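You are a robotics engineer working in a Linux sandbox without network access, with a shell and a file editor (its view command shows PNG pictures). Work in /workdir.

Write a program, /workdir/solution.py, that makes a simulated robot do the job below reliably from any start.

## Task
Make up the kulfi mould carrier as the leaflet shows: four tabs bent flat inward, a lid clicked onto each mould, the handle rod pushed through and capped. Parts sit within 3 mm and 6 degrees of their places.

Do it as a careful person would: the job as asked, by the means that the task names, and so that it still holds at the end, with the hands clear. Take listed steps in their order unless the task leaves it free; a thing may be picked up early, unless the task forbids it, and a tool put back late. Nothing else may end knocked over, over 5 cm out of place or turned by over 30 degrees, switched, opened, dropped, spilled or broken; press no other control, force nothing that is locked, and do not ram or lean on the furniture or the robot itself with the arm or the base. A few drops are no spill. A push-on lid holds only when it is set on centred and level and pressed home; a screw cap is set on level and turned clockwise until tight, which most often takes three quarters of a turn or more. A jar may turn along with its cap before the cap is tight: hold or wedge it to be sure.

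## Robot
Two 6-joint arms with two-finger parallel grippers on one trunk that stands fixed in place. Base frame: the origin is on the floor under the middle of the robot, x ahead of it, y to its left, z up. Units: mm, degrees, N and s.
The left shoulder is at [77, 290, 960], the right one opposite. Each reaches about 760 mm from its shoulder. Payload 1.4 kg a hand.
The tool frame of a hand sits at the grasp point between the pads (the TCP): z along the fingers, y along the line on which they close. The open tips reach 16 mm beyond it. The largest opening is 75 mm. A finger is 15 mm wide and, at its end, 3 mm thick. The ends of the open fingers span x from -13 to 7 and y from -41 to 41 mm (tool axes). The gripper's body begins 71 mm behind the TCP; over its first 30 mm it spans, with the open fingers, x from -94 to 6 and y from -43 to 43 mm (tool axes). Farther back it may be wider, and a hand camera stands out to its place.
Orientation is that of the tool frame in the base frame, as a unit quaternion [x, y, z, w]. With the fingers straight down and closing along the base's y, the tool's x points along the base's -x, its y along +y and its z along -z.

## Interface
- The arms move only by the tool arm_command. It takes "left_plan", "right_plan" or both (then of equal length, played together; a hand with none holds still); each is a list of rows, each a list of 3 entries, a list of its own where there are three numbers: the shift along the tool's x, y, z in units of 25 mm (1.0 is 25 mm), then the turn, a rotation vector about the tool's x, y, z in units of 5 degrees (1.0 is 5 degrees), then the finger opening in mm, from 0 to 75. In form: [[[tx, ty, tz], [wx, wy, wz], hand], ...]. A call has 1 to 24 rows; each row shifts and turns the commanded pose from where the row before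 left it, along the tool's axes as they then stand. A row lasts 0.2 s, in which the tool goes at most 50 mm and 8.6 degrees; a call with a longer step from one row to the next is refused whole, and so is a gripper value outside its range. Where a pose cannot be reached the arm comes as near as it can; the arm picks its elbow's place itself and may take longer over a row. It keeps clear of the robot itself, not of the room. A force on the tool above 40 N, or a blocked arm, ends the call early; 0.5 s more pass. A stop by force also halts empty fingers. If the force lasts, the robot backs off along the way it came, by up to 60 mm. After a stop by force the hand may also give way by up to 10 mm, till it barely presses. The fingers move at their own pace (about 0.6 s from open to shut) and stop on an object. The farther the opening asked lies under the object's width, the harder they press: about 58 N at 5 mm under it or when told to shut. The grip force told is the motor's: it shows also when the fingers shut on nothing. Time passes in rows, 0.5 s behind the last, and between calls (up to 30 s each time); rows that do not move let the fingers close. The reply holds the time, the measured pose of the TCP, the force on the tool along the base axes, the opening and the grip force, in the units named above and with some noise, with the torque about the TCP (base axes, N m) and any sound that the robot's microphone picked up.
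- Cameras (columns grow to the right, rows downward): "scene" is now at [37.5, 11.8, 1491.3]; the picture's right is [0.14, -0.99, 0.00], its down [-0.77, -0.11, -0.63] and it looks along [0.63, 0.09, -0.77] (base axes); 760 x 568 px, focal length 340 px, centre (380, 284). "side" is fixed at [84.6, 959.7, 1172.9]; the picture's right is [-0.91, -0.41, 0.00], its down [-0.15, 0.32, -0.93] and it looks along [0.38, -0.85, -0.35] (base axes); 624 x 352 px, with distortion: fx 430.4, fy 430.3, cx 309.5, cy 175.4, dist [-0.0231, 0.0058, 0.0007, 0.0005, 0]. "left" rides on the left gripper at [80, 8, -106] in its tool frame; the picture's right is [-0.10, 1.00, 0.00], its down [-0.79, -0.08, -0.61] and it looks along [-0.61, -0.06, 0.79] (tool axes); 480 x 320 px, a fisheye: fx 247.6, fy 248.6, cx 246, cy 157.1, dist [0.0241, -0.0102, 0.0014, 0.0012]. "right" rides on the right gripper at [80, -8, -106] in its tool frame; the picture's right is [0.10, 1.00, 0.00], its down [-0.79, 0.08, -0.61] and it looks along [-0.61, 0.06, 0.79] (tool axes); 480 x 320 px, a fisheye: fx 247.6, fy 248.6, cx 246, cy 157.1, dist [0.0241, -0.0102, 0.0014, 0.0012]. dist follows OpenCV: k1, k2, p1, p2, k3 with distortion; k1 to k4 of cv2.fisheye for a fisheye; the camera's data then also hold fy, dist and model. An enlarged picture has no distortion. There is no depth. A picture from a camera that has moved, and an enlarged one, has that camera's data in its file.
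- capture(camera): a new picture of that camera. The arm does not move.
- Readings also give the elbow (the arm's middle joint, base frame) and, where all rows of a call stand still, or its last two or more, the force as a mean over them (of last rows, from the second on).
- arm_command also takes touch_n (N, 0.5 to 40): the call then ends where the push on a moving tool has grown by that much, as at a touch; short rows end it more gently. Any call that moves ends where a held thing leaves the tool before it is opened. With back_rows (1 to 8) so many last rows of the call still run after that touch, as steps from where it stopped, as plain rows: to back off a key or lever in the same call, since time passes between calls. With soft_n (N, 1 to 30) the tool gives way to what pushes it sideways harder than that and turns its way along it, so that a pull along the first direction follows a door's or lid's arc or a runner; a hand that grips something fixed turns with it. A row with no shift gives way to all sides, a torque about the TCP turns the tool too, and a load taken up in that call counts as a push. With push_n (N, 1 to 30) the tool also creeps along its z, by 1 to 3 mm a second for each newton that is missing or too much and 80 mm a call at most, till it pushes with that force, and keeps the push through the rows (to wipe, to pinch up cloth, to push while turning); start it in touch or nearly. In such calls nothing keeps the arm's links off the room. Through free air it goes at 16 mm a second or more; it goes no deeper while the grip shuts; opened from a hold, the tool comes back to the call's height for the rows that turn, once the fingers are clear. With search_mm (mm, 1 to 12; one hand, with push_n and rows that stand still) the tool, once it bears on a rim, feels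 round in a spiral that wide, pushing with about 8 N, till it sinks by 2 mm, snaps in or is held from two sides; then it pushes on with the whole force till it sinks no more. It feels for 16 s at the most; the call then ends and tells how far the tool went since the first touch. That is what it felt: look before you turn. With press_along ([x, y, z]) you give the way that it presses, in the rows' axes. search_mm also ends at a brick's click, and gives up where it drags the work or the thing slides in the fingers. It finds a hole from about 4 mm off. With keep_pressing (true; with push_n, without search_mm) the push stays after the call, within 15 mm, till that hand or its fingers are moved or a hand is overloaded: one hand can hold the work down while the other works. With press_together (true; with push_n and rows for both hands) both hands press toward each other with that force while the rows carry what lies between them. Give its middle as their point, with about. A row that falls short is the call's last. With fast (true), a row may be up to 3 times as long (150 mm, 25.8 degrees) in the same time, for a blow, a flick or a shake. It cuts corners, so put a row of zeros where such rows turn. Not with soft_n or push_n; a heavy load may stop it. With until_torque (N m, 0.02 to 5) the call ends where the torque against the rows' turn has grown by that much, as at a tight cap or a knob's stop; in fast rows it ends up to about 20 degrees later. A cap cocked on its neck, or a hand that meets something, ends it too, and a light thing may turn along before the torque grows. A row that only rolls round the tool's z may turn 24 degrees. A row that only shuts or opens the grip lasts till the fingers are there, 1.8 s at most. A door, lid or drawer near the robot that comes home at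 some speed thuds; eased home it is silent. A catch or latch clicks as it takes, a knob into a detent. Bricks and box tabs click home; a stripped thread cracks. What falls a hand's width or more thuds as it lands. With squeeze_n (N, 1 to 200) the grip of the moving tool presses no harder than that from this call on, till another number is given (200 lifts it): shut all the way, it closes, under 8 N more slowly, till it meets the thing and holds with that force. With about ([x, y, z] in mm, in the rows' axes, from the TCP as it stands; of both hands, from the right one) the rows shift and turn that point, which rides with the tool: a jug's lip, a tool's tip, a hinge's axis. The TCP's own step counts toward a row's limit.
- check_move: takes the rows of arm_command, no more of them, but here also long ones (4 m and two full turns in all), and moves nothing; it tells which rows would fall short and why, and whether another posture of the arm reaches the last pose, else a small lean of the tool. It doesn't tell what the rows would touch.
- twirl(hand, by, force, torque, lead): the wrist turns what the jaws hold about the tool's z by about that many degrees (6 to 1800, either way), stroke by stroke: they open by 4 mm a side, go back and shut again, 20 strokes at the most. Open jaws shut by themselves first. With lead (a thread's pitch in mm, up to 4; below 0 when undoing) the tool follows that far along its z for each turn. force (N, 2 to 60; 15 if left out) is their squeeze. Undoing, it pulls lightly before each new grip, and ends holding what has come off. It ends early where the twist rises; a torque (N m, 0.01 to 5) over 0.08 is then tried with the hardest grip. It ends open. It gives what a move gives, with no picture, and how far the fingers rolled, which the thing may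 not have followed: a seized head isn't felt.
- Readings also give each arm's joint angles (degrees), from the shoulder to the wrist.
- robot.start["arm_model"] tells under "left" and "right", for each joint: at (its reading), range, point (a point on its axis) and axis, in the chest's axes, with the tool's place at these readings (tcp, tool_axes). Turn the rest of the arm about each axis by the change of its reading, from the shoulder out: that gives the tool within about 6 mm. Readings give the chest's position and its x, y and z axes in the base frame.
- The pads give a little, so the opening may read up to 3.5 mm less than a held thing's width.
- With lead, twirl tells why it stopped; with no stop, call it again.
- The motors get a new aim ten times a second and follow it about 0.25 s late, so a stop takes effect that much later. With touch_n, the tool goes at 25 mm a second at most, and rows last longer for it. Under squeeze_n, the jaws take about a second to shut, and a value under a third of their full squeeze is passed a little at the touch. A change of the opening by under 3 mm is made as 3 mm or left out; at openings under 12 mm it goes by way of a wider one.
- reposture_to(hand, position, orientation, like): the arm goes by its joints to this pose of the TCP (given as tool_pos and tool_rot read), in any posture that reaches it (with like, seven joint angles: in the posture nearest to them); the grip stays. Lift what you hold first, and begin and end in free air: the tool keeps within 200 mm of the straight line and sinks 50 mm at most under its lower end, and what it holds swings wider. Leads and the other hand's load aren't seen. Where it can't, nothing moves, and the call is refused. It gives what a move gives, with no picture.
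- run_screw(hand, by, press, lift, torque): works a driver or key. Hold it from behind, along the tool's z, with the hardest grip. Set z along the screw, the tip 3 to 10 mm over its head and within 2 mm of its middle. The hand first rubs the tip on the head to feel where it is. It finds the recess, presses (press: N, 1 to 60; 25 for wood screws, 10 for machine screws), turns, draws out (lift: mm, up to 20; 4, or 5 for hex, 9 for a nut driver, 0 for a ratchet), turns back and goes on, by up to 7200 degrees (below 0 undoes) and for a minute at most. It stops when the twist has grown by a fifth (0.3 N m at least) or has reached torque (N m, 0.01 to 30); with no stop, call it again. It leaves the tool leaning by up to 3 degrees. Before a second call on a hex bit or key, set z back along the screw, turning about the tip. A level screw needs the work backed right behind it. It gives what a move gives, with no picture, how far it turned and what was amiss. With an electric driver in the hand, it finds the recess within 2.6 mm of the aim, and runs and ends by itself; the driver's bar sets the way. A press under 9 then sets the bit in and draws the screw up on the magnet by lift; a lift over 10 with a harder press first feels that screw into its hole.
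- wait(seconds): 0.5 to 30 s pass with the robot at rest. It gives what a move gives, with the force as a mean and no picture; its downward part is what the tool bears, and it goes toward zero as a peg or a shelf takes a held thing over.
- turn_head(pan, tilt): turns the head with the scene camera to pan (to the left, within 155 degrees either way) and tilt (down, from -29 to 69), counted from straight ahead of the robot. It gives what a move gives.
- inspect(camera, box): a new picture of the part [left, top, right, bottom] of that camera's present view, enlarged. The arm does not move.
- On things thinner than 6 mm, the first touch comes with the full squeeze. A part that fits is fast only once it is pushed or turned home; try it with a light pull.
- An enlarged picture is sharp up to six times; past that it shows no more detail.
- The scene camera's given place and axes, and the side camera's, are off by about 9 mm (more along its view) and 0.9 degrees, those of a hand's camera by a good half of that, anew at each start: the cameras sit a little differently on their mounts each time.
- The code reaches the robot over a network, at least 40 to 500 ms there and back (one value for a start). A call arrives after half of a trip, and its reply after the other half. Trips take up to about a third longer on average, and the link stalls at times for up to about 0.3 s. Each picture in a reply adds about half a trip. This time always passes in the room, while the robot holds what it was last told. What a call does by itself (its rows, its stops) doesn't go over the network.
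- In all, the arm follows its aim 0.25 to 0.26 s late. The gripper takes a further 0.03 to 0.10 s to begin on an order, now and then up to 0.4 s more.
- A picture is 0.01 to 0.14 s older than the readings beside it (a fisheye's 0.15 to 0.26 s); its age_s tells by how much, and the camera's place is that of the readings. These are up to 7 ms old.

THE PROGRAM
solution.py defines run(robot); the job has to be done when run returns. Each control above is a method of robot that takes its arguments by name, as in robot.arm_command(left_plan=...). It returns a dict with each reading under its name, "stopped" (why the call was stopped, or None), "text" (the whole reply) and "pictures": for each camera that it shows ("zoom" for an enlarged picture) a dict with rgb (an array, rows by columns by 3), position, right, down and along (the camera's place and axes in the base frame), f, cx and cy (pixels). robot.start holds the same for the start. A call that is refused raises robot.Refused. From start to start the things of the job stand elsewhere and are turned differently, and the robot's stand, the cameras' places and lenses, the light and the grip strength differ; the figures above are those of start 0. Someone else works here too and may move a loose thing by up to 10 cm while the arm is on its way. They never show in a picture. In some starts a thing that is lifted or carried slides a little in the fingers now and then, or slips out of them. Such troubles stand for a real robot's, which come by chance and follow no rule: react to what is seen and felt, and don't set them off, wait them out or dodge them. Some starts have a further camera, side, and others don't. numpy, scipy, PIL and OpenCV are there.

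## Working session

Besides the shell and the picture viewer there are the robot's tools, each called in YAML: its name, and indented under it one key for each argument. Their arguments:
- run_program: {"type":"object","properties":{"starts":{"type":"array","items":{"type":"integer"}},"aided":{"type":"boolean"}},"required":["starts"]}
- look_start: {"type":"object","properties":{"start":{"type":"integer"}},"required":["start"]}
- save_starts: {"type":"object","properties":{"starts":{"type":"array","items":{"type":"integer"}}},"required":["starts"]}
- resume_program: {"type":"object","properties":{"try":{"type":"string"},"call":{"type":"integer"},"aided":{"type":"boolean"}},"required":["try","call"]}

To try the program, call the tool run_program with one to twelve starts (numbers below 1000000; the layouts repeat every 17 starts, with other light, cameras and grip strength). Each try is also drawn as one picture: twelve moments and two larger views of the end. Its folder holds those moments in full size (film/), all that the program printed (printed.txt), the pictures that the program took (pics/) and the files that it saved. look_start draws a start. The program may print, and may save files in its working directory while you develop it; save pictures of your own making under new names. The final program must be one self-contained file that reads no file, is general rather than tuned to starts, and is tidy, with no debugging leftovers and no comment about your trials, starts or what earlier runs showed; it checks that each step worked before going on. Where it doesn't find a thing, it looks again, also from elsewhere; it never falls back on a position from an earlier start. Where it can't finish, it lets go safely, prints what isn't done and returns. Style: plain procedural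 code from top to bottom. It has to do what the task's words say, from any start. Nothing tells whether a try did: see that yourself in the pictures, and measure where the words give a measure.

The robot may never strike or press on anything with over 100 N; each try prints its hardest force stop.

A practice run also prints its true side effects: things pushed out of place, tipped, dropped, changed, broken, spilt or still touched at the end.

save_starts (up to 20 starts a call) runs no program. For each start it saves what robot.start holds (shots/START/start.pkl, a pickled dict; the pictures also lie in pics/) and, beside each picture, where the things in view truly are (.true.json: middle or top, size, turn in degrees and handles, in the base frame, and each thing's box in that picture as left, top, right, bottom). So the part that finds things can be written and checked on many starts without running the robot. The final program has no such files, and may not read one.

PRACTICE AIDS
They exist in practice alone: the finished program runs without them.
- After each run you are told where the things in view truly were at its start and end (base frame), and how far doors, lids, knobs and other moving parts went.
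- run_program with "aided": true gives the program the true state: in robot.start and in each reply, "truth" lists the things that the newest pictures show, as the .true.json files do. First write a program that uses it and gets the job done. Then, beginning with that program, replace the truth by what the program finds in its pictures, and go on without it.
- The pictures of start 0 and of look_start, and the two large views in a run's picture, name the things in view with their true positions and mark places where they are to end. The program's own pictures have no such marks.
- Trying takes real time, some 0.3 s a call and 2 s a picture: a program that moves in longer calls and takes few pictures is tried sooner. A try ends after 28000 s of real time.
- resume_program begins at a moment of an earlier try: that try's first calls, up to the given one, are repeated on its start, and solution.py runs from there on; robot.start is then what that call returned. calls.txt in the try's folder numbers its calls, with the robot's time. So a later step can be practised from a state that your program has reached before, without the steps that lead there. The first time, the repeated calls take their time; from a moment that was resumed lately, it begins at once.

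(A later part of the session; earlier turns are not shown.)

run_program:
  starts: [200,201,202,203,204,205,206,207,208,209,210,211]

```text
start 200: the program ran to its end; ended at 1151 s after 650 calls; force stops 0; side effects: none; picture: runs/040_start200/film.png
truly, at the start (base frame, mm): carrier pan middle [495.0, 205.0, 786.0], turned -92.0 degrees; hole plate middle [549.0, 505.0, 824.0], turned 90.0 degrees; kulfi mould middle [376.0, 194.0, 803.0], turned -130.0 degrees; kulfi mould middle [669.0, -54.0, 803.0], turned 125.0 degrees; kulfi mould middle [600.0, 68.0, 803.0], turned 111.0 degrees; kulfi mould middle [381.0, 126.0, 803.0], turned 162.0 degrees; kulfi mould middle [591.0, -226.0, 803.0], turned 101.0 degrees; kulfi mould middle [673.0, -224.0, 803.0], turned -95.0 degrees; handle rod middle [416.0, 464.0, 780.0], turned 180.0 degrees; mould lid middle [416.0, -121.0, 766.0], turned -5.0 degrees; mould lid middle [465.0, -208.0, 766.0], turned -7.0 degrees; mould lid middle [404.0, 2.0, 766.0], turned 172.0 degrees; mould lid middle [360.0, 298.0, 766.0], turned 94.0 degrees; mould lid middle [711.0, 81.0, 766.0], turned 168.0 degrees; mould lid middle [390.0, -220.0, 766.0], turned -64.0 degrees; rod cap middle [352.0, 522.0, 768.0], turned -102.0 degrees
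truly, at the end (base frame, mm): carrier pan middle [400.0, 85.0, 786.0], turned -91.0 degrees; hole plate middle [399.0, 83.0, 858.0], turned 89.0 degrees; kulfi mould middle [368.0, 142.0, 805.0], turned -139.0 degrees; kulfi mould middle [367.0, 27.0, 806.0], turned 142.0 degrees; kulfi mould middle [432.0, 26.0, 805.0], turned 82.0 degrees; kulfi mould middle [434.0, 143.0, 806.0], turned 156.0 degrees; kulfi mould middle [434.0, 84.0, 805.0], turned 131.0 degrees; kulfi mould middle [366.0, 84.0, 805.0], turned -41.0 degrees; handle rod middle [400.0, 85.0, 894.0], turned 180.0 degrees; mould lid middle [366.0, 84.0, 845.0], turned 25.0 degrees; mould lid middle [434.0, 84.0, 845.0], turned 36.0 degrees; mould lid middle [368.0, 142.0, 845.0], turned 177.0 degrees; mould lid middle [433.0, 142.0, 845.0], turned 52.0 degrees; mould lid middle [367.0, 27.0, 845.0], turned 81.0 degrees; mould lid middle [432.0, 26.0, 845.0], turned -34.0 degrees; rod cap middle [399.0, -37.0, 894.0], turned 180.0 degrees
The carrier is made up.

start 201: the program ran to its end; ended at 1000 s after 568 calls; force stops 0; side effects: none; picture: runs/040_start201/film.png
truly, at the start (base frame, mm): carrier pan middle [508.0, 211.0, 786.0], turned -95.0 degrees; hole plate middle [493.0, 506.0, 824.0], turned -88.0 degrees; kulfi mould middle [514.0, -253.0, 803.0], turned -177.0 degrees; kulfi mould middle [651.0, -49.0, 803.0], turned 10.0 degrees; kulfi mould middle [492.0, 58.0, 803.0], turned 145.0 degrees; kulfi mould middle [585.0, 46.0, 803.0], turned -109.0 degrees; kulfi mould middle [503.0, -75.0, 809.0], turned -90.0 degrees; kulfi mould middle [633.0, -129.0, 803.0], turned 163.0 degrees; handle rod middle [373.0, 397.0, 780.0], turned -168.0 degrees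; mould lid middle [340.0, 85.0, 766.0], turned 45.0 degrees; mould lid middle [386.0, 207.0, 766.0], turned 115.0 degrees; mould lid middle [336.0, -172.0, 766.0], turned -79.0 degrees; mould lid middle [361.0, -1.0, 766.0], turned 132.0 degrees; mould lid middle [412.0, -91.0, 766.0], turned -154.0 degrees; mould lid middle [417.0, -190.0, 766.0], turned -163.0 degrees; rod cap middle [361.0, 640.0, 768.0], turned 67.0 degrees
truly, at the end (base frame, mm): carrier pan middle [445.0, 142.0, 786.0], turned -91.0 degrees; hole plate middle [446.0, 141.0, 858.0], turned -91.0 degrees; kulfi mould middle [413.0, 84.0, 805.0], turned -100.0 degrees; kulfi mould middle [412.0, 141.0, 805.0], turned 40.0 degrees; kulfi mould middle [478.0, 84.0, 806.0], turned 162.0 degrees; kulfi mould middle [413.0, 200.0, 805.0], turned -105.0 degrees; kulfi mould middle [479.0, 200.0, 806.0], turned -52.0 degrees; kulfi mould middle [478.0, 141.0, 805.0], turned -168.0 degrees; handle rod middle [447.0, 142.0, 894.0], turned 179.0 degrees; mould lid middle [478.0, 84.0, 845.0], turned 3.0 degrees; mould lid middle [412.0, 141.0, 845.0], turned 107.0 degrees; mould lid middle [478.0, 141.0, 845.0], turned -60.0 degrees; mould lid middle [479.0, 200.0, 845.0], turned 174.0 degrees; mould lid middle [413.0, 200.0, 845.0], turned -122.0 degrees; mould lid middle [413.0, 84.0, 845.0], turned -94.0 degrees; rod cap middle [446.0, 20.0, 894.0], turned -1.0 degrees
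The carrier is made up.

start 202: the program ran to its end; ended at 1234 s after 604 calls; force stops 0; side effects: none; picture: runs/040_start202/film.png
truly, at the start (base frame, mm): carrier pan middle [537.0, 261.0, 786.0], turned -105.0 degrees; hole plate middle [526.0, 510.0, 824.0], turned -92.0 degrees; kulfi mould middle [610.0, 98.0, 803.0], turned -35.0 degrees; kulfi mould middle [691.0, -169.0, 803.0], turned -175.0 degrees; kulfi mould middle [459.0, -199.0, 803.0], turned -7.0 degrees; kulfi mould middle [522.0, 103.0, 803.0], turned 19.0 degrees; kulfi mould middle [595.0, -182.0, 803.0], turned -81.0 degrees; kulfi mould middle [505.0, -128.0, 803.0], turned 163.0 degrees; handle rod middle [420.0, 566.0, 780.0], turned 177.0 degrees; mould lid middle [366.0, 74.0, 766.0], turned -160.0 degrees; mould lid middle [401.0, -39.0, 766.0], turned -85.0 degrees; mould lid middle [413.0, -113.0, 766.0], turned -74.0 degrees; mould lid middle [446.0, 61.0, 766.0], turned -179.0 degrees; mould lid middle [469.0, -34.0, 766.0], turned -87.0 degrees; mould lid middle [388.0, -202.0, 766.0], turned 34.0 degrees; rod cap middle [390.0, 238.0, 768.0], turned -5.0 degrees
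truly, at the end (base frame, mm): carrier pan middle [403.0, 123.0, 786.0], turned -89.0 degrees; hole plate middle [404.0, 122.0, 858.0], turned -89.0 degrees; kulfi mould middle [369.0, 122.0, 805.0], turned -79.0 degrees; kulfi mould middle [371.0, 65.0, 805.0], turned -163.0 degrees; kulfi mould middle [437.0, 124.0, 805.0], turned 26.0 degrees; kulfi mould middle [435.0, 182.0, 805.0], turned 27.0 degrees; kulfi mould middle [436.0, 65.0, 805.0], turned -25.0 degrees; kulfi mould middle [368.0, 178.0, 805.0], turned -166.0 degrees; handle rod middle [404.0, 124.0, 894.0], turned -178.0 degrees; mould lid middle [368.0, 178.0, 845.0], turned -151.0 degrees; mould lid middle [371.0, 65.0, 845.0], turned -102.0 degrees; mould lid middle [435.0, 182.0, 845.0], turned -66.0 degrees; mould lid middle [437.0, 124.0, 845.0], turned -170.0 degrees; mould lid middle [369.0, 122.0, 845.0], turned -68.0 degrees; mould lid middle [436.0, 65.0, 845.0], turned 56.0 degrees; rod cap middle [407.0, 2.0, 894.0], turned 1.0 degrees
The carrier is made up.

start 203: the program ran to its end; ended at 1158 s after 614 calls; force stops 0; side effects: none; picture: runs/040_start203/film.png
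truly, at the start (base frame, mm): carrier pan middle [537.0, 57.0, 786.0], turned -90.0 degrees; hole plate middle [555.0, 330.0, 824.0], turned -90.0 degrees; kulfi mould middle [689.0, -279.0, 803.0], turned -143.0 degrees; kulfi mould middle [494.0, -386.0, 803.0], turned -154.0 degrees; kulfi mould middle [472.0, -108.0, 803.0], turned -180.0 degrees; kulfi mould middle [564.0, -93.0, 803.0], turned 146.0 degrees; kulfi mould middle [695.0, -138.0, 803.0], turned -88.0 degrees; kulfi mould middle [398.0, -411.0, 803.0], turned 24.0 degrees; handle rod middle [438.0, 363.0, 780.0], turned 171.0 degrees; mould lid middle [388.0, -138.0, 766.0], turned 177.0 degrees; mould lid middle [386.0, -218.0, 766.0], turned -71.0 degrees; mould lid middle [392.0, -329.0, 766.0], turned -86.0 degrees; mould lid middle [401.0, 56.0, 766.0], turned -146.0 degrees; mould lid middle [481.0, -220.0, 766.0], turned -91.0 degrees; mould lid middle [479.0, -286.0, 766.0], turned -9.0 degrees; rod cap middle [362.0, 337.0, 768.0], turned 128.0 degrees
truly, at the end (base frame, mm): carrier pan middle [390.0, 99.0, 786.0], turned -90.0 degrees; hole plate middle [391.0, 99.0, 858.0], turned -91.0 degrees; kulfi mould middle [422.0, 41.0, 805.0], turned -151.0 degrees; kulfi mould middle [358.0, 158.0, 805.0], turned -89.0 degrees; kulfi mould middle [423.0, 158.0, 806.0], turned -153.0 degrees; kulfi mould middle [357.0, 100.0, 805.0], turned 174.0 degrees; kulfi mould middle [356.0, 40.0, 806.0], turned -61.0 degrees; kulfi mould middle [424.0, 100.0, 806.0], turned 89.0 degrees; handle rod middle [391.0, 100.0, 894.0], turned 180.0 degrees; mould lid middle [358.0, 158.0, 845.0], turned -155.0 degrees; mould lid middle [424.0, 99.0, 845.0], turned -43.0 degrees; mould lid middle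 [356.0, 40.0, 845.0], turned -9.0 degrees; mould lid middle [424.0, 158.0, 845.0], turned -164.0 degrees; mould lid middle [422.0, 41.0, 845.0], turned -63.0 degrees; mould lid middle [357.0, 100.0, 845.0], turned 43.0 degrees; rod cap middle [391.0, -22.0, 894.0], turned 0.0 degrees
Taking stock, because the lid is not where it was.
Taking stock, because the left arm was stopped: stopped in row 6 (left hand): the held thing left the tool; the commanded pose is now the measured one.
Taking stock, because the pan has slipped out of the fingers.
The carrier is made up.

start 204: the program ran to its end; ended at 1173 s after 596 calls; force stops 0; side effects: none; picture: runs/040_start204/film.png
truly, at the start (base frame, mm): carrier pan middle [515.0, 152.0, 786.0], turned -85.0 degrees; hole plate middle [533.0, 449.0, 824.0], turned -80.0 degrees; kulfi mould middle [665.0, -43.0, 803.0], turned -152.0 degrees; kulfi mould middle [682.0, -267.0, 803.0], turned 155.0 degrees; kulfi mould middle [685.0, -152.0, 803.0], turned 31.0 degrees; kulfi mould middle [479.0, -215.0, 803.0], turned 88.0 degrees; kulfi mould middle [565.0, -282.0, 803.0], turned 5.0 degrees; kulfi mould middle [438.0, -303.0, 803.0], turned 137.0 degrees; handle rod middle [407.0, 461.0, 780.0], turned -173.0 degrees; mould lid middle [392.0, 136.0, 766.0], turned -150.0 degrees; mould lid middle [381.0, 23.0, 766.0], turned 64.0 degrees; mould lid middle [417.0, -220.0, 766.0], turned -94.0 degrees; mould lid middle [467.0, -2.0, 766.0], turned -176.0 degrees; mould lid middle [482.0, -116.0, 766.0], turned -93.0 degrees; mould lid middle [408.0, -129.0, 766.0], turned -166.0 degrees; rod cap middle [611.0, 218.0, 768.0], turned 0.0 degrees
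truly, at the end (base frame, mm): carrier pan middle [414.0, 111.0, 786.0], turned -90.0 degrees; hole plate middle [415.0, 110.0, 858.0], turned -89.0 degrees; kulfi mould middle [448.0, 53.0, 805.0], turned -135.0 degrees; kulfi mould middle [381.0, 109.0, 806.0], turned -150.0 degrees; kulfi mould middle [382.0, 52.0, 805.0], turned 58.0 degrees; kulfi mould middle [382.0, 169.0, 805.0], turned 132.0 degrees; kulfi mould middle [447.0, 112.0, 805.0], turned 47.0 degrees; kulfi mould middle [447.0, 170.0, 805.0], turned -169.0 degrees; handle rod middle [416.0, 112.0, 894.0], turned -179.0 degrees; mould lid middle [447.0, 170.0, 845.0], turned -169.0 degrees; mould lid middle [381.0, 109.0, 845.0], turned 57.0 degrees; mould lid middle [448.0, 53.0, 845.0], turned -64.0 degrees; mould lid middle [382.0, 52.0, 845.0], turned -159.0 degrees; mould lid middle [382.0, 169.0, 845.0], turned -63.0 degrees; mould lid middle [447.0, 112.0, 845.0], turned -160.0 degrees; rod cap middle [418.0, -10.0, 894.0], turned 1.0 degrees
The carrier is made up.

start 205: the program ran to its end; ended at 1169 s after 625 calls; force stops 0; side effects: none; picture: runs/040_start205/film.png
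truly, at the start (base frame, mm): carrier pan middle [464.0, 198.0, 786.0], turned -89.0 degrees; hole plate middle [488.0, 478.0, 824.0], turned -90.0 degrees; kulfi mould middle [532.0, 49.0, 803.0], turned 37.0 degrees; kulfi mould middle [526.0, -250.0, 803.0], turned -93.0 degrees; kulfi mould middle [641.0, 4.0, 803.0], turned -44.0 degrees; kulfi mould middle [344.0, 194.0, 803.0], turned 102.0 degrees; kulfi mould middle [634.0, -71.0, 803.0], turned 95.0 degrees; kulfi mould middle [603.0, -223.0, 803.0], turned -42.0 degrees; handle rod middle [343.0, 455.0, 780.0], turned -169.0 degrees; mould lid middle [332.0, -222.0, 766.0], turned -81.0 degrees; mould lid middle [332.0, -58.0, 766.0], turned -108.0 degrees; mould lid middle [343.0, -139.0, 766.0], turned 139.0 degrees; mould lid middle [339.0, 66.0, 766.0], turned 94.0 degrees; mould lid middle [422.0, 42.0, 766.0], turned -73.0 degrees; mould lid middle [421.0, -162.0, 766.0], turned 167.0 degrees; rod cap middle [450.0, 332.0, 768.0], turned 33.0 degrees
truly, at the end (base frame, mm): carrier pan middle [388.0, 165.0, 786.0], turned -91.0 degrees; hole plate middle [388.0, 166.0, 858.0], turned -91.0 degrees; kulfi mould middle [357.0, 224.0, 805.0], turned 56.0 degrees; kulfi mould middle [354.0, 106.0, 806.0], turned -14.0 degrees; kulfi mould middle [421.0, 108.0, 805.0], turned -26.0 degrees; kulfi mould middle [422.0, 223.0, 805.0], turned 83.0 degrees; kulfi mould middle [354.0, 165.0, 806.0], turned 122.0 degrees; kulfi mould middle [420.0, 166.0, 805.0], turned -5.0 degrees; handle rod middle [388.0, 168.0, 894.0], turned 180.0 degrees; mould lid middle [421.0, 108.0, 845.0], turned -72.0 degrees; mould lid middle [422.0, 223.0, 845.0], turned -104.0 degrees; mould lid middle [420.0, 166.0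, 845.0], turned 152.0 degrees; mould lid middle [357.0, 224.0, 845.0], turned 109.0 degrees; mould lid middle [354.0, 107.0, 845.0], turned -44.0 degrees; mould lid middle [354.0, 165.0, 845.0], turned -171.0 degrees; rod cap middle [388.0, 46.0, 894.0], turned 0.0 degrees
The carrier is made up.

start 206: the program ran to its end; ended at 1109 s after 599 calls; force stops 0; side effects: none; picture: runs/040_start206/film.png
truly, at the start (base frame, mm): carrier pan middle [471.0, 180.0, 786.0], turned 14.0 degrees; hole plate middle [549.0, 458.0, 819.0], turned 92.0 degrees; kulfi mould middle [485.0, -185.0, 803.0], turned -106.0 degrees; kulfi mould middle [672.0, -184.0, 803.0], turned 81.0 degrees; kulfi mould middle [692.0, 63.0, 803.0], turned 163.0 degrees; kulfi mould middle [578.0, -197.0, 803.0], turned -16.0 degrees; kulfi mould middle [691.0, -9.0, 803.0], turned -145.0 degrees; kulfi mould middle [553.0, -87.0, 809.0], turned -90.0 degrees; handle rod middle [414.0, 539.0, 780.0], turned 178.0 degrees; mould lid middle [461.0, 306.0, 766.0], turned -91.0 degrees; mould lid middle [481.0, -28.0, 766.0], turned -6.0 degrees; mould lid middle [348.0, -23.0, 766.0], turned -126.0 degrees; mould lid middle [376.0, 51.0, 766.0], turned -10.0 degrees; mould lid middle [387.0, -185.0, 766.0], turned -59.0 degrees; mould lid middle [399.0, -102.0, 766.0], turned -87.0 degrees; rod cap middle [480.0, 538.0, 768.0], turned 12.0 degrees
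truly, at the end (base frame, mm): carrier pan middle [392.0, 136.0, 786.0], turned 90.0 degrees; hole plate middle [393.0, 135.0, 858.0], turned 90.0 degrees; kulfi mould middle [359.0, 193.0, 805.0], turned -45.0 degrees; kulfi mould middle [426.0, 137.0, 805.0], turned 135.0 degrees; kulfi mould middle [425.0, 77.0, 805.0], turned -175.0 degrees; kulfi mould middle [360.0, 78.0, 805.0], turned 37.0 degrees; kulfi mould middle [360.0, 135.0, 805.0], turned -110.0 degrees; kulfi mould middle [425.0, 194.0, 805.0], turned -58.0 degrees; handle rod middle [393.0, 136.0, 894.0], turned -179.0 degrees; mould lid middle [426.0, 137.0, 845.0], turned -140.0 degrees; mould lid middle [360.0, 78.0, 845.0], turned 49.0 degrees; mould lid middle [359.0, 193.0, 845.0], turned -112.0 degrees; mould lid middle [425.0, 194.0, 845.0], turned 6.0 degrees; mould lid middle [360.0, 135.0, 845.0], turned -23.0 degrees; mould lid middle [425.0, 77.0, 845.0], turned -81.0 degrees; rod cap middle [394.0, 15.0, 894.0], turned 1.0 degrees
Taking stock, because the fingers missed the lid.
The carrier is made up.

start 207: the program ran to its end; ended at 1143 s after 588 calls; force stops 0; side effects: none; picture: runs/040_start207/film.png
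truly, at the start (base frame, mm): carrier pan middle [526.0, 191.0, 786.0], turned -100.0 degrees; hole plate middle [561.0, 518.0, 822.0], turned 88.0 degrees; kulfi mould middle [533.0, 44.0, 803.0], turned -174.0 degrees; kulfi mould middle [685.0, -182.0, 803.0], turned 99.0 degrees; kulfi mould middle [495.0, -239.0, 803.0], turned 176.0 degrees; kulfi mould middle [373.0, 147.0, 803.0], turned -30.0 degrees; kulfi mould middle [604.0, 41.0, 803.0], turned 103.0 degrees; kulfi mould middle [694.0, -98.0, 803.0], turned -20.0 degrees; handle rod middle [432.0, 458.0, 780.0], turned 174.0 degrees; mould lid middle [390.0, 66.0, 766.0], turned -105.0 degrees; mould lid middle [379.0, -86.0, 766.0], turned -84.0 degrees; mould lid middle [384.0, -183.0, 766.0], turned -68.0 degrees; mould lid middle [392.0, -13.0, 766.0], turned -86.0 degrees; mould lid middle [467.0, -77.0, 766.0], turned -104.0 degrees; mould lid middle [473.0, -167.0, 766.0], turned -97.0 degrees; rod cap middle [356.0, 529.0, 768.0], turned -49.0 degrees
truly, at the end (base frame, mm): carrier pan middle [403.0, 146.0, 786.0], turned -90.0 degrees; hole plate middle [404.0, 145.0, 858.0], turned 90.0 degrees; kulfi mould middle [371.0, 204.0, 805.0], turned -155.0 degrees; kulfi mould middle [371.0, 146.0, 805.0], turned 141.0 degrees; kulfi mould middle [435.0, 147.0, 806.0], turned -155.0 degrees; kulfi mould middle [436.0, 205.0, 805.0], turned -25.0 degrees; kulfi mould middle [436.0, 88.0, 805.0], turned 25.0 degrees; kulfi mould middle [370.0, 89.0, 805.0], turned -3.0 degrees; handle rod middle [403.0, 147.0, 894.0], turned 180.0 degrees; mould lid middle [436.0, 88.0, 845.0], turned -99.0 degrees; mould lid middle [436.0, 205.0, 845.0], turned -79.0 degrees; mould lid middle [371.0,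 204.0, 845.0], turned -26.0 degrees; mould lid middle [370.0, 89.0, 845.0], turned -104.0 degrees; mould lid middle [435.0, 146.0, 845.0], turned -110.0 degrees; mould lid middle [371.0, 146.0, 845.0], turned -67.0 degrees; rod cap middle [403.0, 25.0, 894.0], turned 0.0 degrees
The carrier is made up.

start 208: the program ran to its end; ended at 1134 s after 611 calls; force stops 0; side effects: none; picture: runs/040_start208/film.png
truly, at the start (base frame, mm): carrier pan middle [500.0, 47.0, 786.0], turned 94.0 degrees; hole plate middle [528.0, 375.0, 824.0], turned -100.0 degrees; kulfi mould middle [685.0, -301.0, 803.0], turned -147.0 degrees; kulfi mould middle [618.0, -84.0, 803.0], turned 102.0 degrees; kulfi mould middle [689.0, -202.0, 803.0], turned 84.0 degrees; kulfi mould middle [553.0, -163.0, 809.0], turned -90.0 degrees; kulfi mould middle [630.0, -394.0, 803.0], turned 36.0 degrees; kulfi mould middle [390.0, -242.0, 803.0], turned 68.0 degrees; handle rod middle [404.0, 321.0, 780.0], turned -177.0 degrees; mould lid middle [466.0, -227.0, 766.0], turned 114.0 degrees; mould lid middle [405.0, -123.0, 766.0], turned 105.0 degrees; mould lid middle [416.0, -330.0, 766.0], turned 172.0 degrees; mould lid middle [479.0, -139.0, 766.0], turned -85.0 degrees; mould lid middle [380.0, -35.0, 766.0], turned -101.0 degrees; mould lid middle [467.0, -402.0, 766.0], turned 167.0 degrees; rod cap middle [388.0, 79.0, 768.0], turned 145.0 degrees
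truly, at the end (base frame, mm): carrier pan middle [391.0, 60.0, 786.0], turned 92.0 degrees; hole plate middle [391.0, 59.0, 858.0], turned -88.0 degrees; kulfi mould middle [360.0, -1.0, 805.0], turned -105.0 degrees; kulfi mould middle [356.0, 116.0, 805.0], turned 133.0 degrees; kulfi mould middle [360.0, 58.0, 806.0], turned 124.0 degrees; kulfi mould middle [424.0, 61.0, 805.0], turned -58.0 degrees; kulfi mould middle [428.0, 2.0, 805.0], turned 79.0 degrees; kulfi mould middle [422.0, 119.0, 805.0], turned 109.0 degrees; handle rod middle [391.0, 61.0, 894.0], turned 2.0 degrees; mould lid middle [422.0, 119.0, 845.0], turned 162.0 degrees; mould lid middle [359.0, 58.0, 845.0], turned 133.0 degrees; mould lid middle [424.0, 61.0, 845.0], turned -148.0 degrees; mould lid middle [356.0, 116.0, 845.0], turned -52.0 degrees; mould lid middle [428.0, 2.0, 845.0], turned -91.0 degrees; mould lid middle [360.0, -1.0, 845.0], turned -150.0 degrees; rod cap middle [396.0, -61.0, 894.0], turned -178.0 degrees
Taking stock, because a pose is out of the right arm's reach.
The carrier is made up.

start 209: the program ran to its end; ended at 1171 s after 596 calls; force stops 0; side effects: none; picture: runs/040_start209/film.png
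truly, at the start (base frame, mm): carrier pan middle [454.0, 237.0, 786.0], turned -179.0 degrees; hole plate middle [544.0, 580.0, 824.0], turned -96.0 degrees; kulfi mould middle [586.0, 110.0, 803.0], turned -26.0 degrees; kulfi mould middle [699.0, -55.0, 803.0], turned -88.0 degrees; kulfi mould middle [691.0, 57.0, 803.0], turned -139.0 degrees; kulfi mould middle [475.0, 124.0, 803.0], turned -34.0 degrees; kulfi mould middle [588.0, -159.0, 803.0], turned 74.0 degrees; kulfi mould middle [395.0, -219.0, 803.0], turned -93.0 degrees; handle rod middle [384.0, 495.0, 780.0], turned -172.0 degrees; mould lid middle [395.0, 55.0, 766.0], turned -90.0 degrees; mould lid middle [395.0, -23.0, 766.0], turned 117.0 degrees; mould lid middle [377.0, -93.0, 766.0], turned 90.0 degrees; mould lid middle [468.0, 27.0, 766.0], turned -92.0 degrees; mould lid middle [352.0, 125.0, 766.0], turned -20.0 degrees; mould lid middle [451.0, -139.0, 766.0], turned -112.0 degrees; rod cap middle [602.0, 301.0, 768.0], turned 22.0 degrees
truly, at the end (base frame, mm): carrier pan middle [399.0, 139.0, 786.0], turned -90.0 degrees; hole plate middle [399.0, 139.0, 858.0], turned -90.0 degrees; kulfi mould middle [366.0, 197.0, 805.0], turned -19.0 degrees; kulfi mould middle [366.0, 83.0, 806.0], turned -70.0 degrees; kulfi mould middle [430.0, 81.0, 805.0], turned -120.0 degrees; kulfi mould middle [432.0, 199.0, 805.0], turned -29.0 degrees; kulfi mould middle [365.0, 141.0, 805.0], turned 116.0 degrees; kulfi mould middle [431.0, 141.0, 805.0], turned -64.0 degrees; handle rod middle [398.0, 141.0, 894.0], turned 180.0 degrees; mould lid middle [366.0, 197.0, 845.0], turned -82.0 degrees; mould lid middle [366.0, 83.0, 845.0], turned 104.0 degrees; mould lid middle [432.0,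 199.0, 845.0], turned 95.0 degrees; mould lid middle [431.0, 141.0, 845.0], turned -85.0 degrees; mould lid middle [430.0, 81.0, 845.0], turned -35.0 degrees; mould lid middle [365.0, 141.0, 845.0], turned -82.0 degrees; rod cap middle [398.0, 19.0, 894.0], turned 0.0 degrees
The carrier is made up.

start 210: the program ran to its end; ended at 1511 s after 822 calls; force stops 0; side effects: none; picture: runs/040_start210/film.png
truly, at the start (base frame, mm): carrier pan middle [479.0, 187.0, 786.0], turned 174.0 degrees; hole plate middle [569.0, 512.0, 820.0], turned 92.0 degrees; kulfi mould middle [694.0, -48.0, 803.0], turned -132.0 degrees; kulfi mould middle [685.0, -208.0, 803.0], turned 1.0 degrees; kulfi mould middle [681.0, -147.0, 803.0], turned 5.0 degrees; kulfi mould middle [520.0, 48.0, 803.0], turned 85.0 degrees; kulfi mould middle [389.0, -279.0, 803.0], turned 115.0 degrees; kulfi mould middle [646.0, -267.0, 803.0], turned -98.0 degrees; handle rod middle [432.0, 429.0, 780.0], turned 161.0 degrees; mould lid middle [380.0, 3.0, 766.0], turned 81.0 degrees; mould lid middle [379.0, -150.0, 766.0], turned -72.0 degrees; mould lid middle [461.0, -276.0, 766.0], turned -17.0 degrees; mould lid middle [451.0, -16.0, 766.0], turned 169.0 degrees; mould lid middle [454.0, -112.0, 766.0], turned -97.0 degrees; mould lid middle [472.0, -203.0, 766.0], turned 177.0 degrees; rod cap middle [463.0, 38.0, 768.0], turned 178.0 degrees
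truly, at the end (base frame, mm): carrier pan middle [400.0, 158.0, 786.0], turned -90.0 degrees; hole plate middle [401.0, 157.0, 858.0], turned 90.0 degrees; kulfi mould middle [434.0, 101.0, 805.0], turned -103.0 degrees; kulfi mould middle [369.0, 158.0, 805.0], turned 50.0 degrees; kulfi mould middle [368.0, 100.0, 805.0], turned 23.0 degrees; kulfi mould middle [435.0, 216.0, 805.0], turned 79.0 degrees; kulfi mould middle [435.0, 159.0, 805.0], turned 143.0 degrees; kulfi mould middle [368.0, 215.0, 805.0], turned -43.0 degrees; handle rod middle [402.0, 159.0, 894.0], turned -179.0 degrees; mould lid middle [368.0, 215.0, 845.0], turned 98.0 degrees; mould lid middle [435.0, 216.0, 845.0], turned -58.0 degrees; mould lid middle [368.0, 100.0, 845.0], turned 49.0 degrees; mould lid middle [435.0, 159.0, 845.0], turned 125.0 degrees; mould lid middle [434.0, 101.0, 845.0], turned -101.0 degrees; mould lid middle [369.0, 158.0, 845.0], turned -129.0 degrees; rod cap middle [403.0, 37.0, 894.0], turned 1.0 degrees
Taking stock, because the lid is not where it was.
Taking stock, because the lid is not where it was.
Not done: tabs bent flat (3 of 4).

start 211: the program ran to its end; ended at 1060 s after 570 calls; force stops 0; side effects: none; picture: runs/040_start211/film.png
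truly, at the start (base frame, mm): carrier pan middle [508.0, 155.0, 786.0], turned -80.0 degrees; hole plate middle [566.0, 542.0, 819.0], turned 88.0 degrees; kulfi mould middle [691.0, -129.0, 803.0], turned 16.0 degrees; kulfi mould middle [495.0, -205.0, 803.0], turned 101.0 degrees; kulfi mould middle [666.0, -215.0, 803.0], turned -168.0 degrees; kulfi mould middle [634.0, 0.0, 803.0], turned -51.0 degrees; kulfi mould middle [616.0, -289.0, 803.0], turned 74.0 degrees; kulfi mould middle [617.0, -124.0, 809.0], turned -99.0 degrees; handle rod middle [439.0, 469.0, 780.0], turned -176.0 degrees; mould lid middle [370.0, -31.0, 766.0], turned -5.0 degrees; mould lid middle [391.0, -123.0, 766.0], turned -123.0 degrees; mould lid middle [423.0, -246.0, 766.0], turned 72.0 degrees; mould lid middle [457.0, -20.0, 766.0], turned 51.0 degrees; mould lid middle [376.0, 73.0, 766.0], turned -51.0 degrees; mould lid middle [527.0, -287.0, 766.0], turned 39.0 degrees; rod cap middle [564.0, 326.0, 768.0], turned -40.0 degrees
truly, at the end (base frame, mm): carrier pan middle [406.0, 135.0, 786.0], turned -89.0 degrees; hole plate middle [405.0, 135.0, 858.0], turned 91.0 degrees; kulfi mould middle [374.0, 76.0, 805.0], turned 44.0 degrees; kulfi mould middle [436.0, 194.0, 805.0], turned 144.0 degrees; kulfi mould middle [371.0, 193.0, 805.0], turned -126.0 degrees; kulfi mould middle [438.0, 77.0, 805.0], turned -27.0 degrees; kulfi mould middle [373.0, 133.0, 805.0], turned 142.0 degrees; kulfi mould middle [438.0, 136.0, 805.0], turned -86.0 degrees; handle rod middle [406.0, 137.0, 894.0], turned -179.0 degrees; mould lid middle [438.0, 136.0, 845.0], turned 14.0 degrees; mould lid middle [436.0, 194.0, 845.0], turned -116.0 degrees; mould lid middle [371.0,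 193.0, 845.0], turned 115.0 degrees; mould lid middle [438.0, 77.0, 845.0], turned -1.0 degrees; mould lid middle [373.0, 133.0, 845.0], turned -21.0 degrees; mould lid middle [374.0, 76.0, 845.0], turned 80.0 degrees; rod cap middle [409.0, 15.0, 894.0], turned 1.0 degrees
Taking stock, because the lid is not where it was.
The carrier is made up.
```

```bash
cd /workdir; ls runs/040_start210 runs/040_start210/film; ls runs/040_start210/pics | wc -l; head -c 1500 runs/040_start210/calls.txt; sed -n 266,397p dev/job.py
```

```text
runs/040_start210:
calls.txt
film
film.png
pics
printed.txt
solution.py

runs/040_start210/film:
00_0s.png
01_57s.png
02_120s.png
03_174s.png
04_249s.png
05_350s.png
06_551s.png
07_759s.png
08_934s.png
09_1093s.png
10_1349s.png
11_1511s.png
250
1 3.8 s arm_command
2 6.5 s arm_command
3 7.6 s turn_head
4 7.7 s capture
5 7.8 s inspect
6 8.0 s inspect
7 8.2 s inspect
8 35.7 s arm_command
9 35.7 s capture
10 35.9 s inspect
11 39.2 s arm_command
12 39.3 s capture
13 43.6 s arm_command
14 43.7 s capture
15 49.7 s arm_command
16 53.6 s arm_command
17 53.7 s capture
18 53.9 s inspect
19 57.2 s arm_command
20 57.3 s capture
21 61.0 s arm_command
22 61.1 s capture
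23 69.6 s arm_command
24 70.7 s arm_command
25 73.7 s arm_command
26 79.3 s arm_command
27 83.3 s arm_command
28 83.4 s capture
29 85.0 s arm_command
30 86.0 s arm_command
31 87.5 s arm_command
32 88.5 s arm_command
33 89.7 s arm_command
34 91.3 s arm_command
35 97.4 s arm_command
36 102.1 s arm_command
37 102.2 s capture
38 104.1 s arm_command
39 105.5 s arm_command
40 106.5 s arm_command
41 107.6 s arm_command
42 109.4 s arm_command
43 113.3 s arm_command
44 114.7 s arm_command
45 120.1 s arm_command
46 121.5 s arm_command
47 121.6 s capture
48 123.4 s arm_command
49 124.9 s arm_command
50 126.1 s arm_command
51 128.1 s arm_command
52 132.2 s arm_command
53 132.3 s capture
54 133.9 s arm_command
55 134.9 s arm_command
56 136.7 s arm_command
57 137.7 s arm_command
58 138.9 s arm_command
59 140.9 s arm_command
60 141.9 s arm_command
61 146.0 s arm_command
62 146.1 s capture
63 147.5 s arm_command
64 148.5 s arm_command
65 150.1 s arm_command
66 151.1 s arm_command
67 152.1 s arm_command
68 153.3 s arm_command
69 155.1 s arm_command
70 155.2 s inspect
71 159.6 s arm_
# ---------------------------------------------------------------- the tabs

def set_bend(w, tab, angle):
    tab["seat"], tab["bend"] = tab["seat"] @ frame(turn([0, angle - tab["bend"], 0])), angle
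    follow_plate(w)


def bent(tab, angle):
    """The tab's frame if it were bent by angle; at 0, x points inward along the plate."""
    return tab["pose"] @ frame(turn([0, angle - tab["bend"], 0]))


def fingertips_at(R, point):
    """A hand whose lowest finger corner is at the height of point, with the finger ends around it."""
    return frame(R, np.array(point) - R @ [6 * min(1.0, 2 * abs(R[2, 0])), 0, 16])


def tab_approach(tab, G, lean):
    """The open hand around an upright tab, leaning inward by lean."""
    return shifted(bent(tab, lean) @ G, -14.6 * np.tan(np.radians(lean - tab["bend"])) * bent(tab, 0)[:3, 0])


def plan_twist(w, arm, tab):
    field, outward = solids_of(w["things"], [tab]), np.sign(tab["seat"][1, 3] * tab["seat"][1, 1])
    best = {"merit": POOR}
    for lean, twist, cost in ((0, 50, 0), (12, 50, 0.5), (25, 50, 1.5), (0, 38, 3)):
        for azimuth, tilt in [(a, t) for a in (-90, 90) for t in (0, 5, 10, 15, 35, 40, 45, 50)]:
            G = fingertips_at(hand_axes(azimuth, tilt), (0, 2 * outward, 9))
            points, beat = hand_skin(16), best["merit"] + cost
            points = points[points[:, 2] < -10]
            poses = above(tab_approach(tab, G, lean + tab["bend"]), (0, 20, 45))
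            score = merit(arm, field, poses, points, beat)
            if score > POOR:
                poses = [bent(tab, a) @ G for a in (25, twist)] + [bent(tab, twist) @ shifted(G, 26 * UP)]
                score = min(score, merit(arm, field, poses, points * [1, 0.85, 1, 1], beat) + 2)
            if score - cost > best["merit"] and score > POOR + 2:
                best = {"merit": score - cost, "arm": arm, "grasp": G, "lean": lean + tab["bend"], "twist": twist}
    return best


def twist_tab(w, tab):
    """Grips a tab by its faces and turns it over, as far as the plate leaves room for the fingers."""
    plan = best_plan(plan_twist(w, arm, tab) for arm in w["arms"].values())
    if plan["merit"] <= POOR:
        raise Trouble("no way to grip a tab")
    arm, G = plan["arm"], plan["grasp"]
    log("twist", arm["side"], "%.1f" % plan["merit"], plan["lean"], plan["twist"], G[:3, 2])
    park(w, other_arm(w, arm))
    travel(w, arm, shifted(tab_approach(tab, G, plan["lean"]), 45 * UP), 16)
    look_at_carrier(w, arm)
    T = tab_approach(tab, G, plan["lean"])
    arrive(w, arm, shifted(T, 20 * UP), 1.5, 4.0)
    arrive(w, arm, T, 1.0, 1.0, 6.0)
    grip(w, arm, 0)
    bear(w, arm, [wound_up(arm, bent(tab, a) @ G, -1.5 * UP) for a in np.linspace(plan["lean"], plan["twist"], 10)], 13)
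    log("twisted", difference(hand_pose(arm), bent(tab, plan["twist"]) @ G), arm["force"])
    set_bend(w, tab, plan["twist"])
    relax(w, arm)
    grip(w, arm, 8)
    bear(w, arm, [wound_up(arm, tab["pose"] @ shifted(G, 26 * UP))])


def plan_poke(w, arm, spot, without):
    """The best way to bring the shut fingertips down on spot. With their long side along its x axis they slip off least."""
    field, best = solids_of(w["things"], without), {"merit": POOR}
    lengthwise = [a + b for a in (0, 180) for b in range(-45, 46, 15)]
    for spins, tilt, cost in [(s, t, t / 10 + c) for s, c in ((lengthwise, 0), (range(0, 360, 15), 8)) for t in (0, 10, 20, 30, 40)]:
        G = fingertips_at(hand_axes(0, tilt), (0, 0, 0))
        score, pose = best_spin(arm, field, [spot], G, spins, 0, (8, 20, 45), best["merit"] + cost)
        if score - cost > best["merit"]:
            best = {"merit": score - cost, "arm": arm, "pose": pose @ G}
    return best


def poke(w, spot, without, clear, force):
    """Presses down on a spot of the carrier with the shut fingertips, from clear mm above. Returns whether it snapped."""
    plan, plate = best_plan(plan_poke(w, arm, spot, without) for arm in w["arms"].values()), one(w, "plate")
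    if plan["merit"] <= POOR:
        raise Trouble("no way to press on a %s" % without[0]["kind"])
    arm, G = plan["arm"], inv(plate["pose"]) @ plan["pose"]
    log("poke", arm["side"], "%.1f" % plan["merit"], plan["pose"][:3, 2], plan["pose"][:3, 0])
    park(w, other_arm(w, arm))
    travel(w, arm, shifted(plan["pose"], 45 * UP), 0)
    look_at_carrier(w, arm)
    T = plate["pose"] @ G
    arrive(w, arm, shifted(T, clear * UP), 1.0, 2.0)
    w["heard"] = ""
    bear(w, arm, [wound_up(arm, T)], 4)
    snapped = pulse(w, [(arm, T, -force * UP, apply(T, (3, 0, 16)))])
    log("pressed", difference(hand_pose(arm), T), arm["force"], snapped)
    bear(w, arm, [wound_up(arm, shifted(T, 45 * UP))], 12)
    return snapped


def flatten_tab(w, tab):
    under_tip = np.clip(22 * np.sin(np.radians(tab["bend"])) - 2, 10, 16)
    poke(w, bent(tab, 0) @ frame(None, (under_tip, 0, 3)), [tab], 18, 19)
    set_bend(w, tab, 90)


def seen_bend(view, camera, tab):
    """The bend of a tab that a picture bears out best, or 0 if it shows none."""
    nudges = np.array([(x, y, z) for x in (-1, 0, 1) for y in (-1, 0, 1) for z in (-1, 0, 1)], float)
    poses = {a: shifted(bent(tab, a) @ frame(None, (0, 0, -1.5)), 4.5 * np.sin(np.radians(a)) * UP) for a in range(30, 91, 10)}
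    support = {a: scan(view, camera, {"kind": "tab", "pose": P}, nudges, 0.8).max() for a, P in poses.items()}
    log("tab seen", np.array(list(support.values())))
    return max(support, key=support.get) if max(support.values()) > 0.13 else 0


def bend_tabs(w):
    while True:
        tabs = [t for t in all_of(w, "tab") if not t["fast"] and t["rounds"] < 6]
        if not tabs:
            return
        for tab in tabs:
            if tab["bend"] < 35:
                twist_tab(w, tab)
            if tab["bend"] < 90:
                flatten_tab(w, tab)
        park_both(w)
        view = find_carrier(w)
        for tab in tabs:
            angle = seen_bend(view, w["head"], tab)
            tab["fast"], tab["rounds"] = angle >= (90 if tab["rounds"] < 2 else 80), tab["rounds"] + 1
            set_bend(w, tab, 90 if tab["fast"] else angle)


# ---------------------------------------------------------------- what sits on the carrier

MOULD_SEATS = [frame(None, (x, y, 2 - DECK)) for x, y in HOLES]
LID_SEATS = [frame(None, (x, y, 79 - DECK)) for x, y in HOLES]
```

View /workdir/runs/040_start210/film.png

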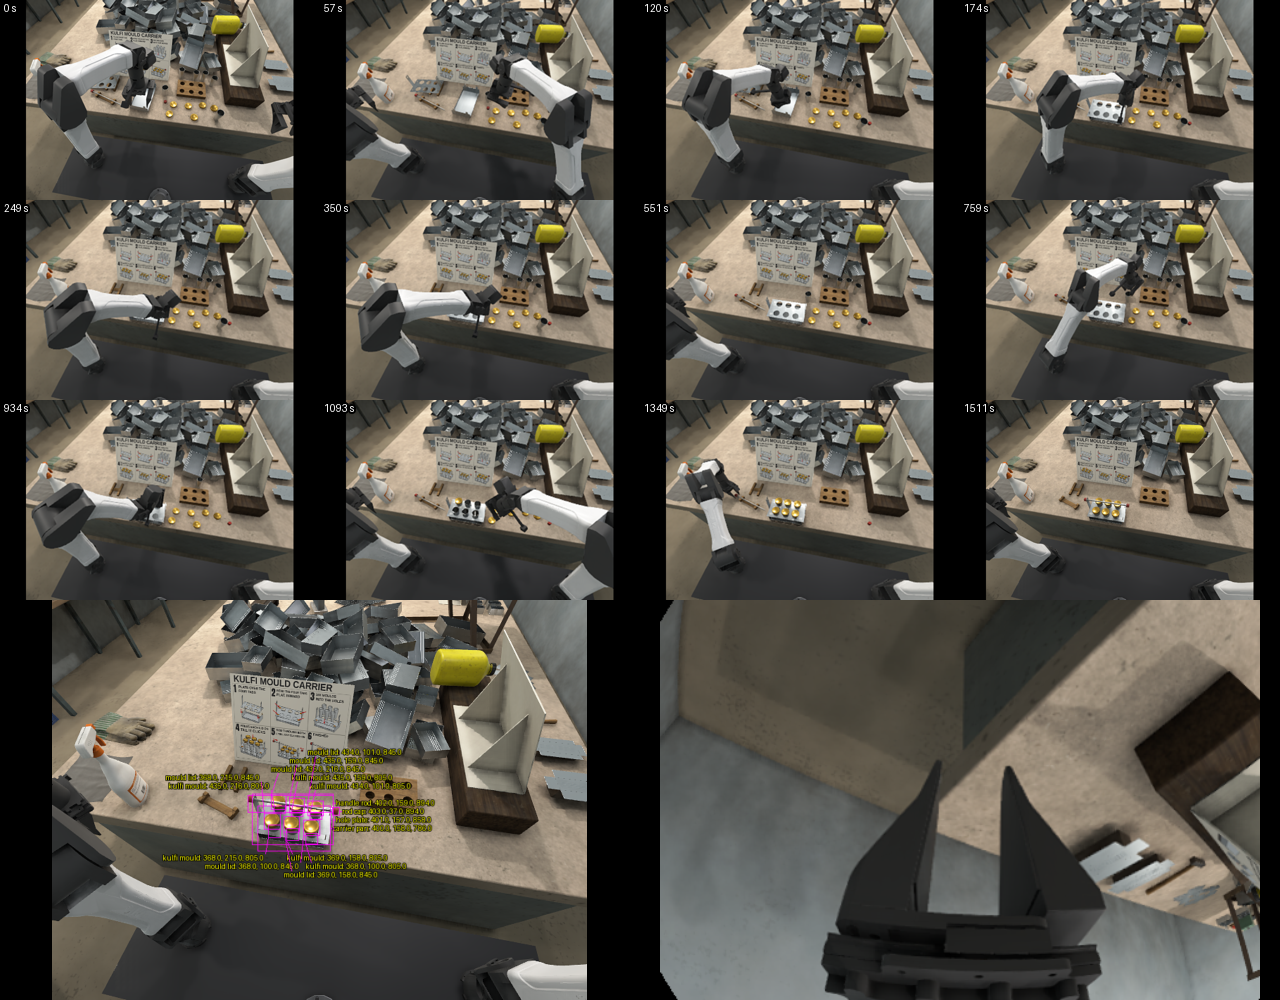

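```bash
cd /workdir/runs/040_start210; ls pics | grep -v json | tr '\n' ' ' | head -c 3000; echo; grep -n "inspect" calls.txt | awk '$2>190 && $2<760' | tr '\n' ';'; cat ../../dev/mont.py
```

```text
000_left.png 000_right.png 000_scene.png 000_side.png 005_scene.png 006_zoom.png 007_zoom.png 008_zoom.png 011_left.png 012_zoom.png 014_left.png 017_left.png 021_right.png 022_zoom.png 025_right.png 027_right.png 035_right.png 047_right.png 060_left.png 067_left.png 078_left.png 087_zoom.png 089_left.png 091_zoom.png 104_zoom.png 106_left.png 118_left.png 128_left.png 140_left.png 149_left.png 165_right.png 178_left.png 191_left.png 201_zoom.png 206_left.png 220_right.png 235_left.png 248_left.png 256_zoom.png 260_left.png 274_right.png 287_left.png 303_left.png 313_zoom.png 317_left.png 330_right.png 346_left.png 358_left.png 367_zoom.png 371_left.png 385_left.png 393_zoom.png 397_left.png 411_left.png 419_zoom.png 420_zoom.png 421_zoom.png 422_zoom.png 423_zoom.png 427_left.png 436_left.png 449_right.png 460_right.png 472_right.png 481_right.png 498_right.png 508_right.png 525_left.png 534_left.png 552_right.png 560_right.png 578_zoom.png 582_left.png 587_zoom.png 588_zoom.png 589_zoom.png 590_zoom.png 593_left.png 602_left.png 613_left.png 631_right.png 637_right.png 657_left.png 665_left.png 681_right.png 687_right.png 703_left.png 707_zoom.png 708_zoom.png 709_zoom.png 710_zoom.png 713_left.png 722_left.png 738_right.png 744_right.png 757_zoom.png 760_left.png 775_zoom.png 777_left.png 778_zoom.png 780_zoom.png 781_zoom.png 783_zoom.png 784_zoom.png 789_zoom.png 790_zoom.png 791_zoom.png 794_zoom.png 799_zoom.png 801_zoom.png 802_zoom.png 804_zoom.png 805_zoom.png 808_zoom.png 809_zoom.png 810_zoom.png 817_right.png 829_left.png 833_zoom.png 834_zoom.png 846_zoom.png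 847_zoom.png 859_zoom.png 860_zoom.png 879_zoom.png 
171:171 343.2 s inspect;221:221 445.9 s inspect;274:274 550.7 s inspect;325:325 655.0 s inspect;350:350 700.7 s inspect;375:375 746.5 s inspect;376:376 746.9 s inspect;377:377 747.0 s inspect;378:378 747.2 s inspect;379:379 747.3 s inspect;import sys
from PIL import Image, ImageDraw
def mont(files,out,cols=2,scale=1.0,crop=None):
    ims=[Image.open(f).convert('RGB') for f in files]
    if crop: ims=[i.crop(crop) for i in ims]
    ims=[i.resize((int(i.width*scale),int(i.height*scale)),Image.LANCZOS) for i in ims]
    w=max(i.width for i in ims);h=max(i.height for i in ims)
    rows=(len(ims)+cols-1)//cols
    M=Image.new('RGB',(w*cols,h*rows))
    for k,i in enumerate(ims):
        ImageDraw.Draw(i).text((3,3),files[k][-28:],fill=(255,255,0))
        M.paste(i,((k%cols)*w,(k//cols)*h))
    M.save(out)
if __name__=='__main__':
    mont(sys.argv[4:],sys.argv[1],int(sys.argv[2]),float(sys.argv[3]))
```

```bash
cd /workdir/runs/040_start210/pics; python ../../../dev/mont.py ../../../dev/a.png 2 0.85 201_zoom.png 256_zoom.png 313_zoom.png 367_zoom.png 393_zoom.png 419_zoom.png
```

```text
(no output)
```

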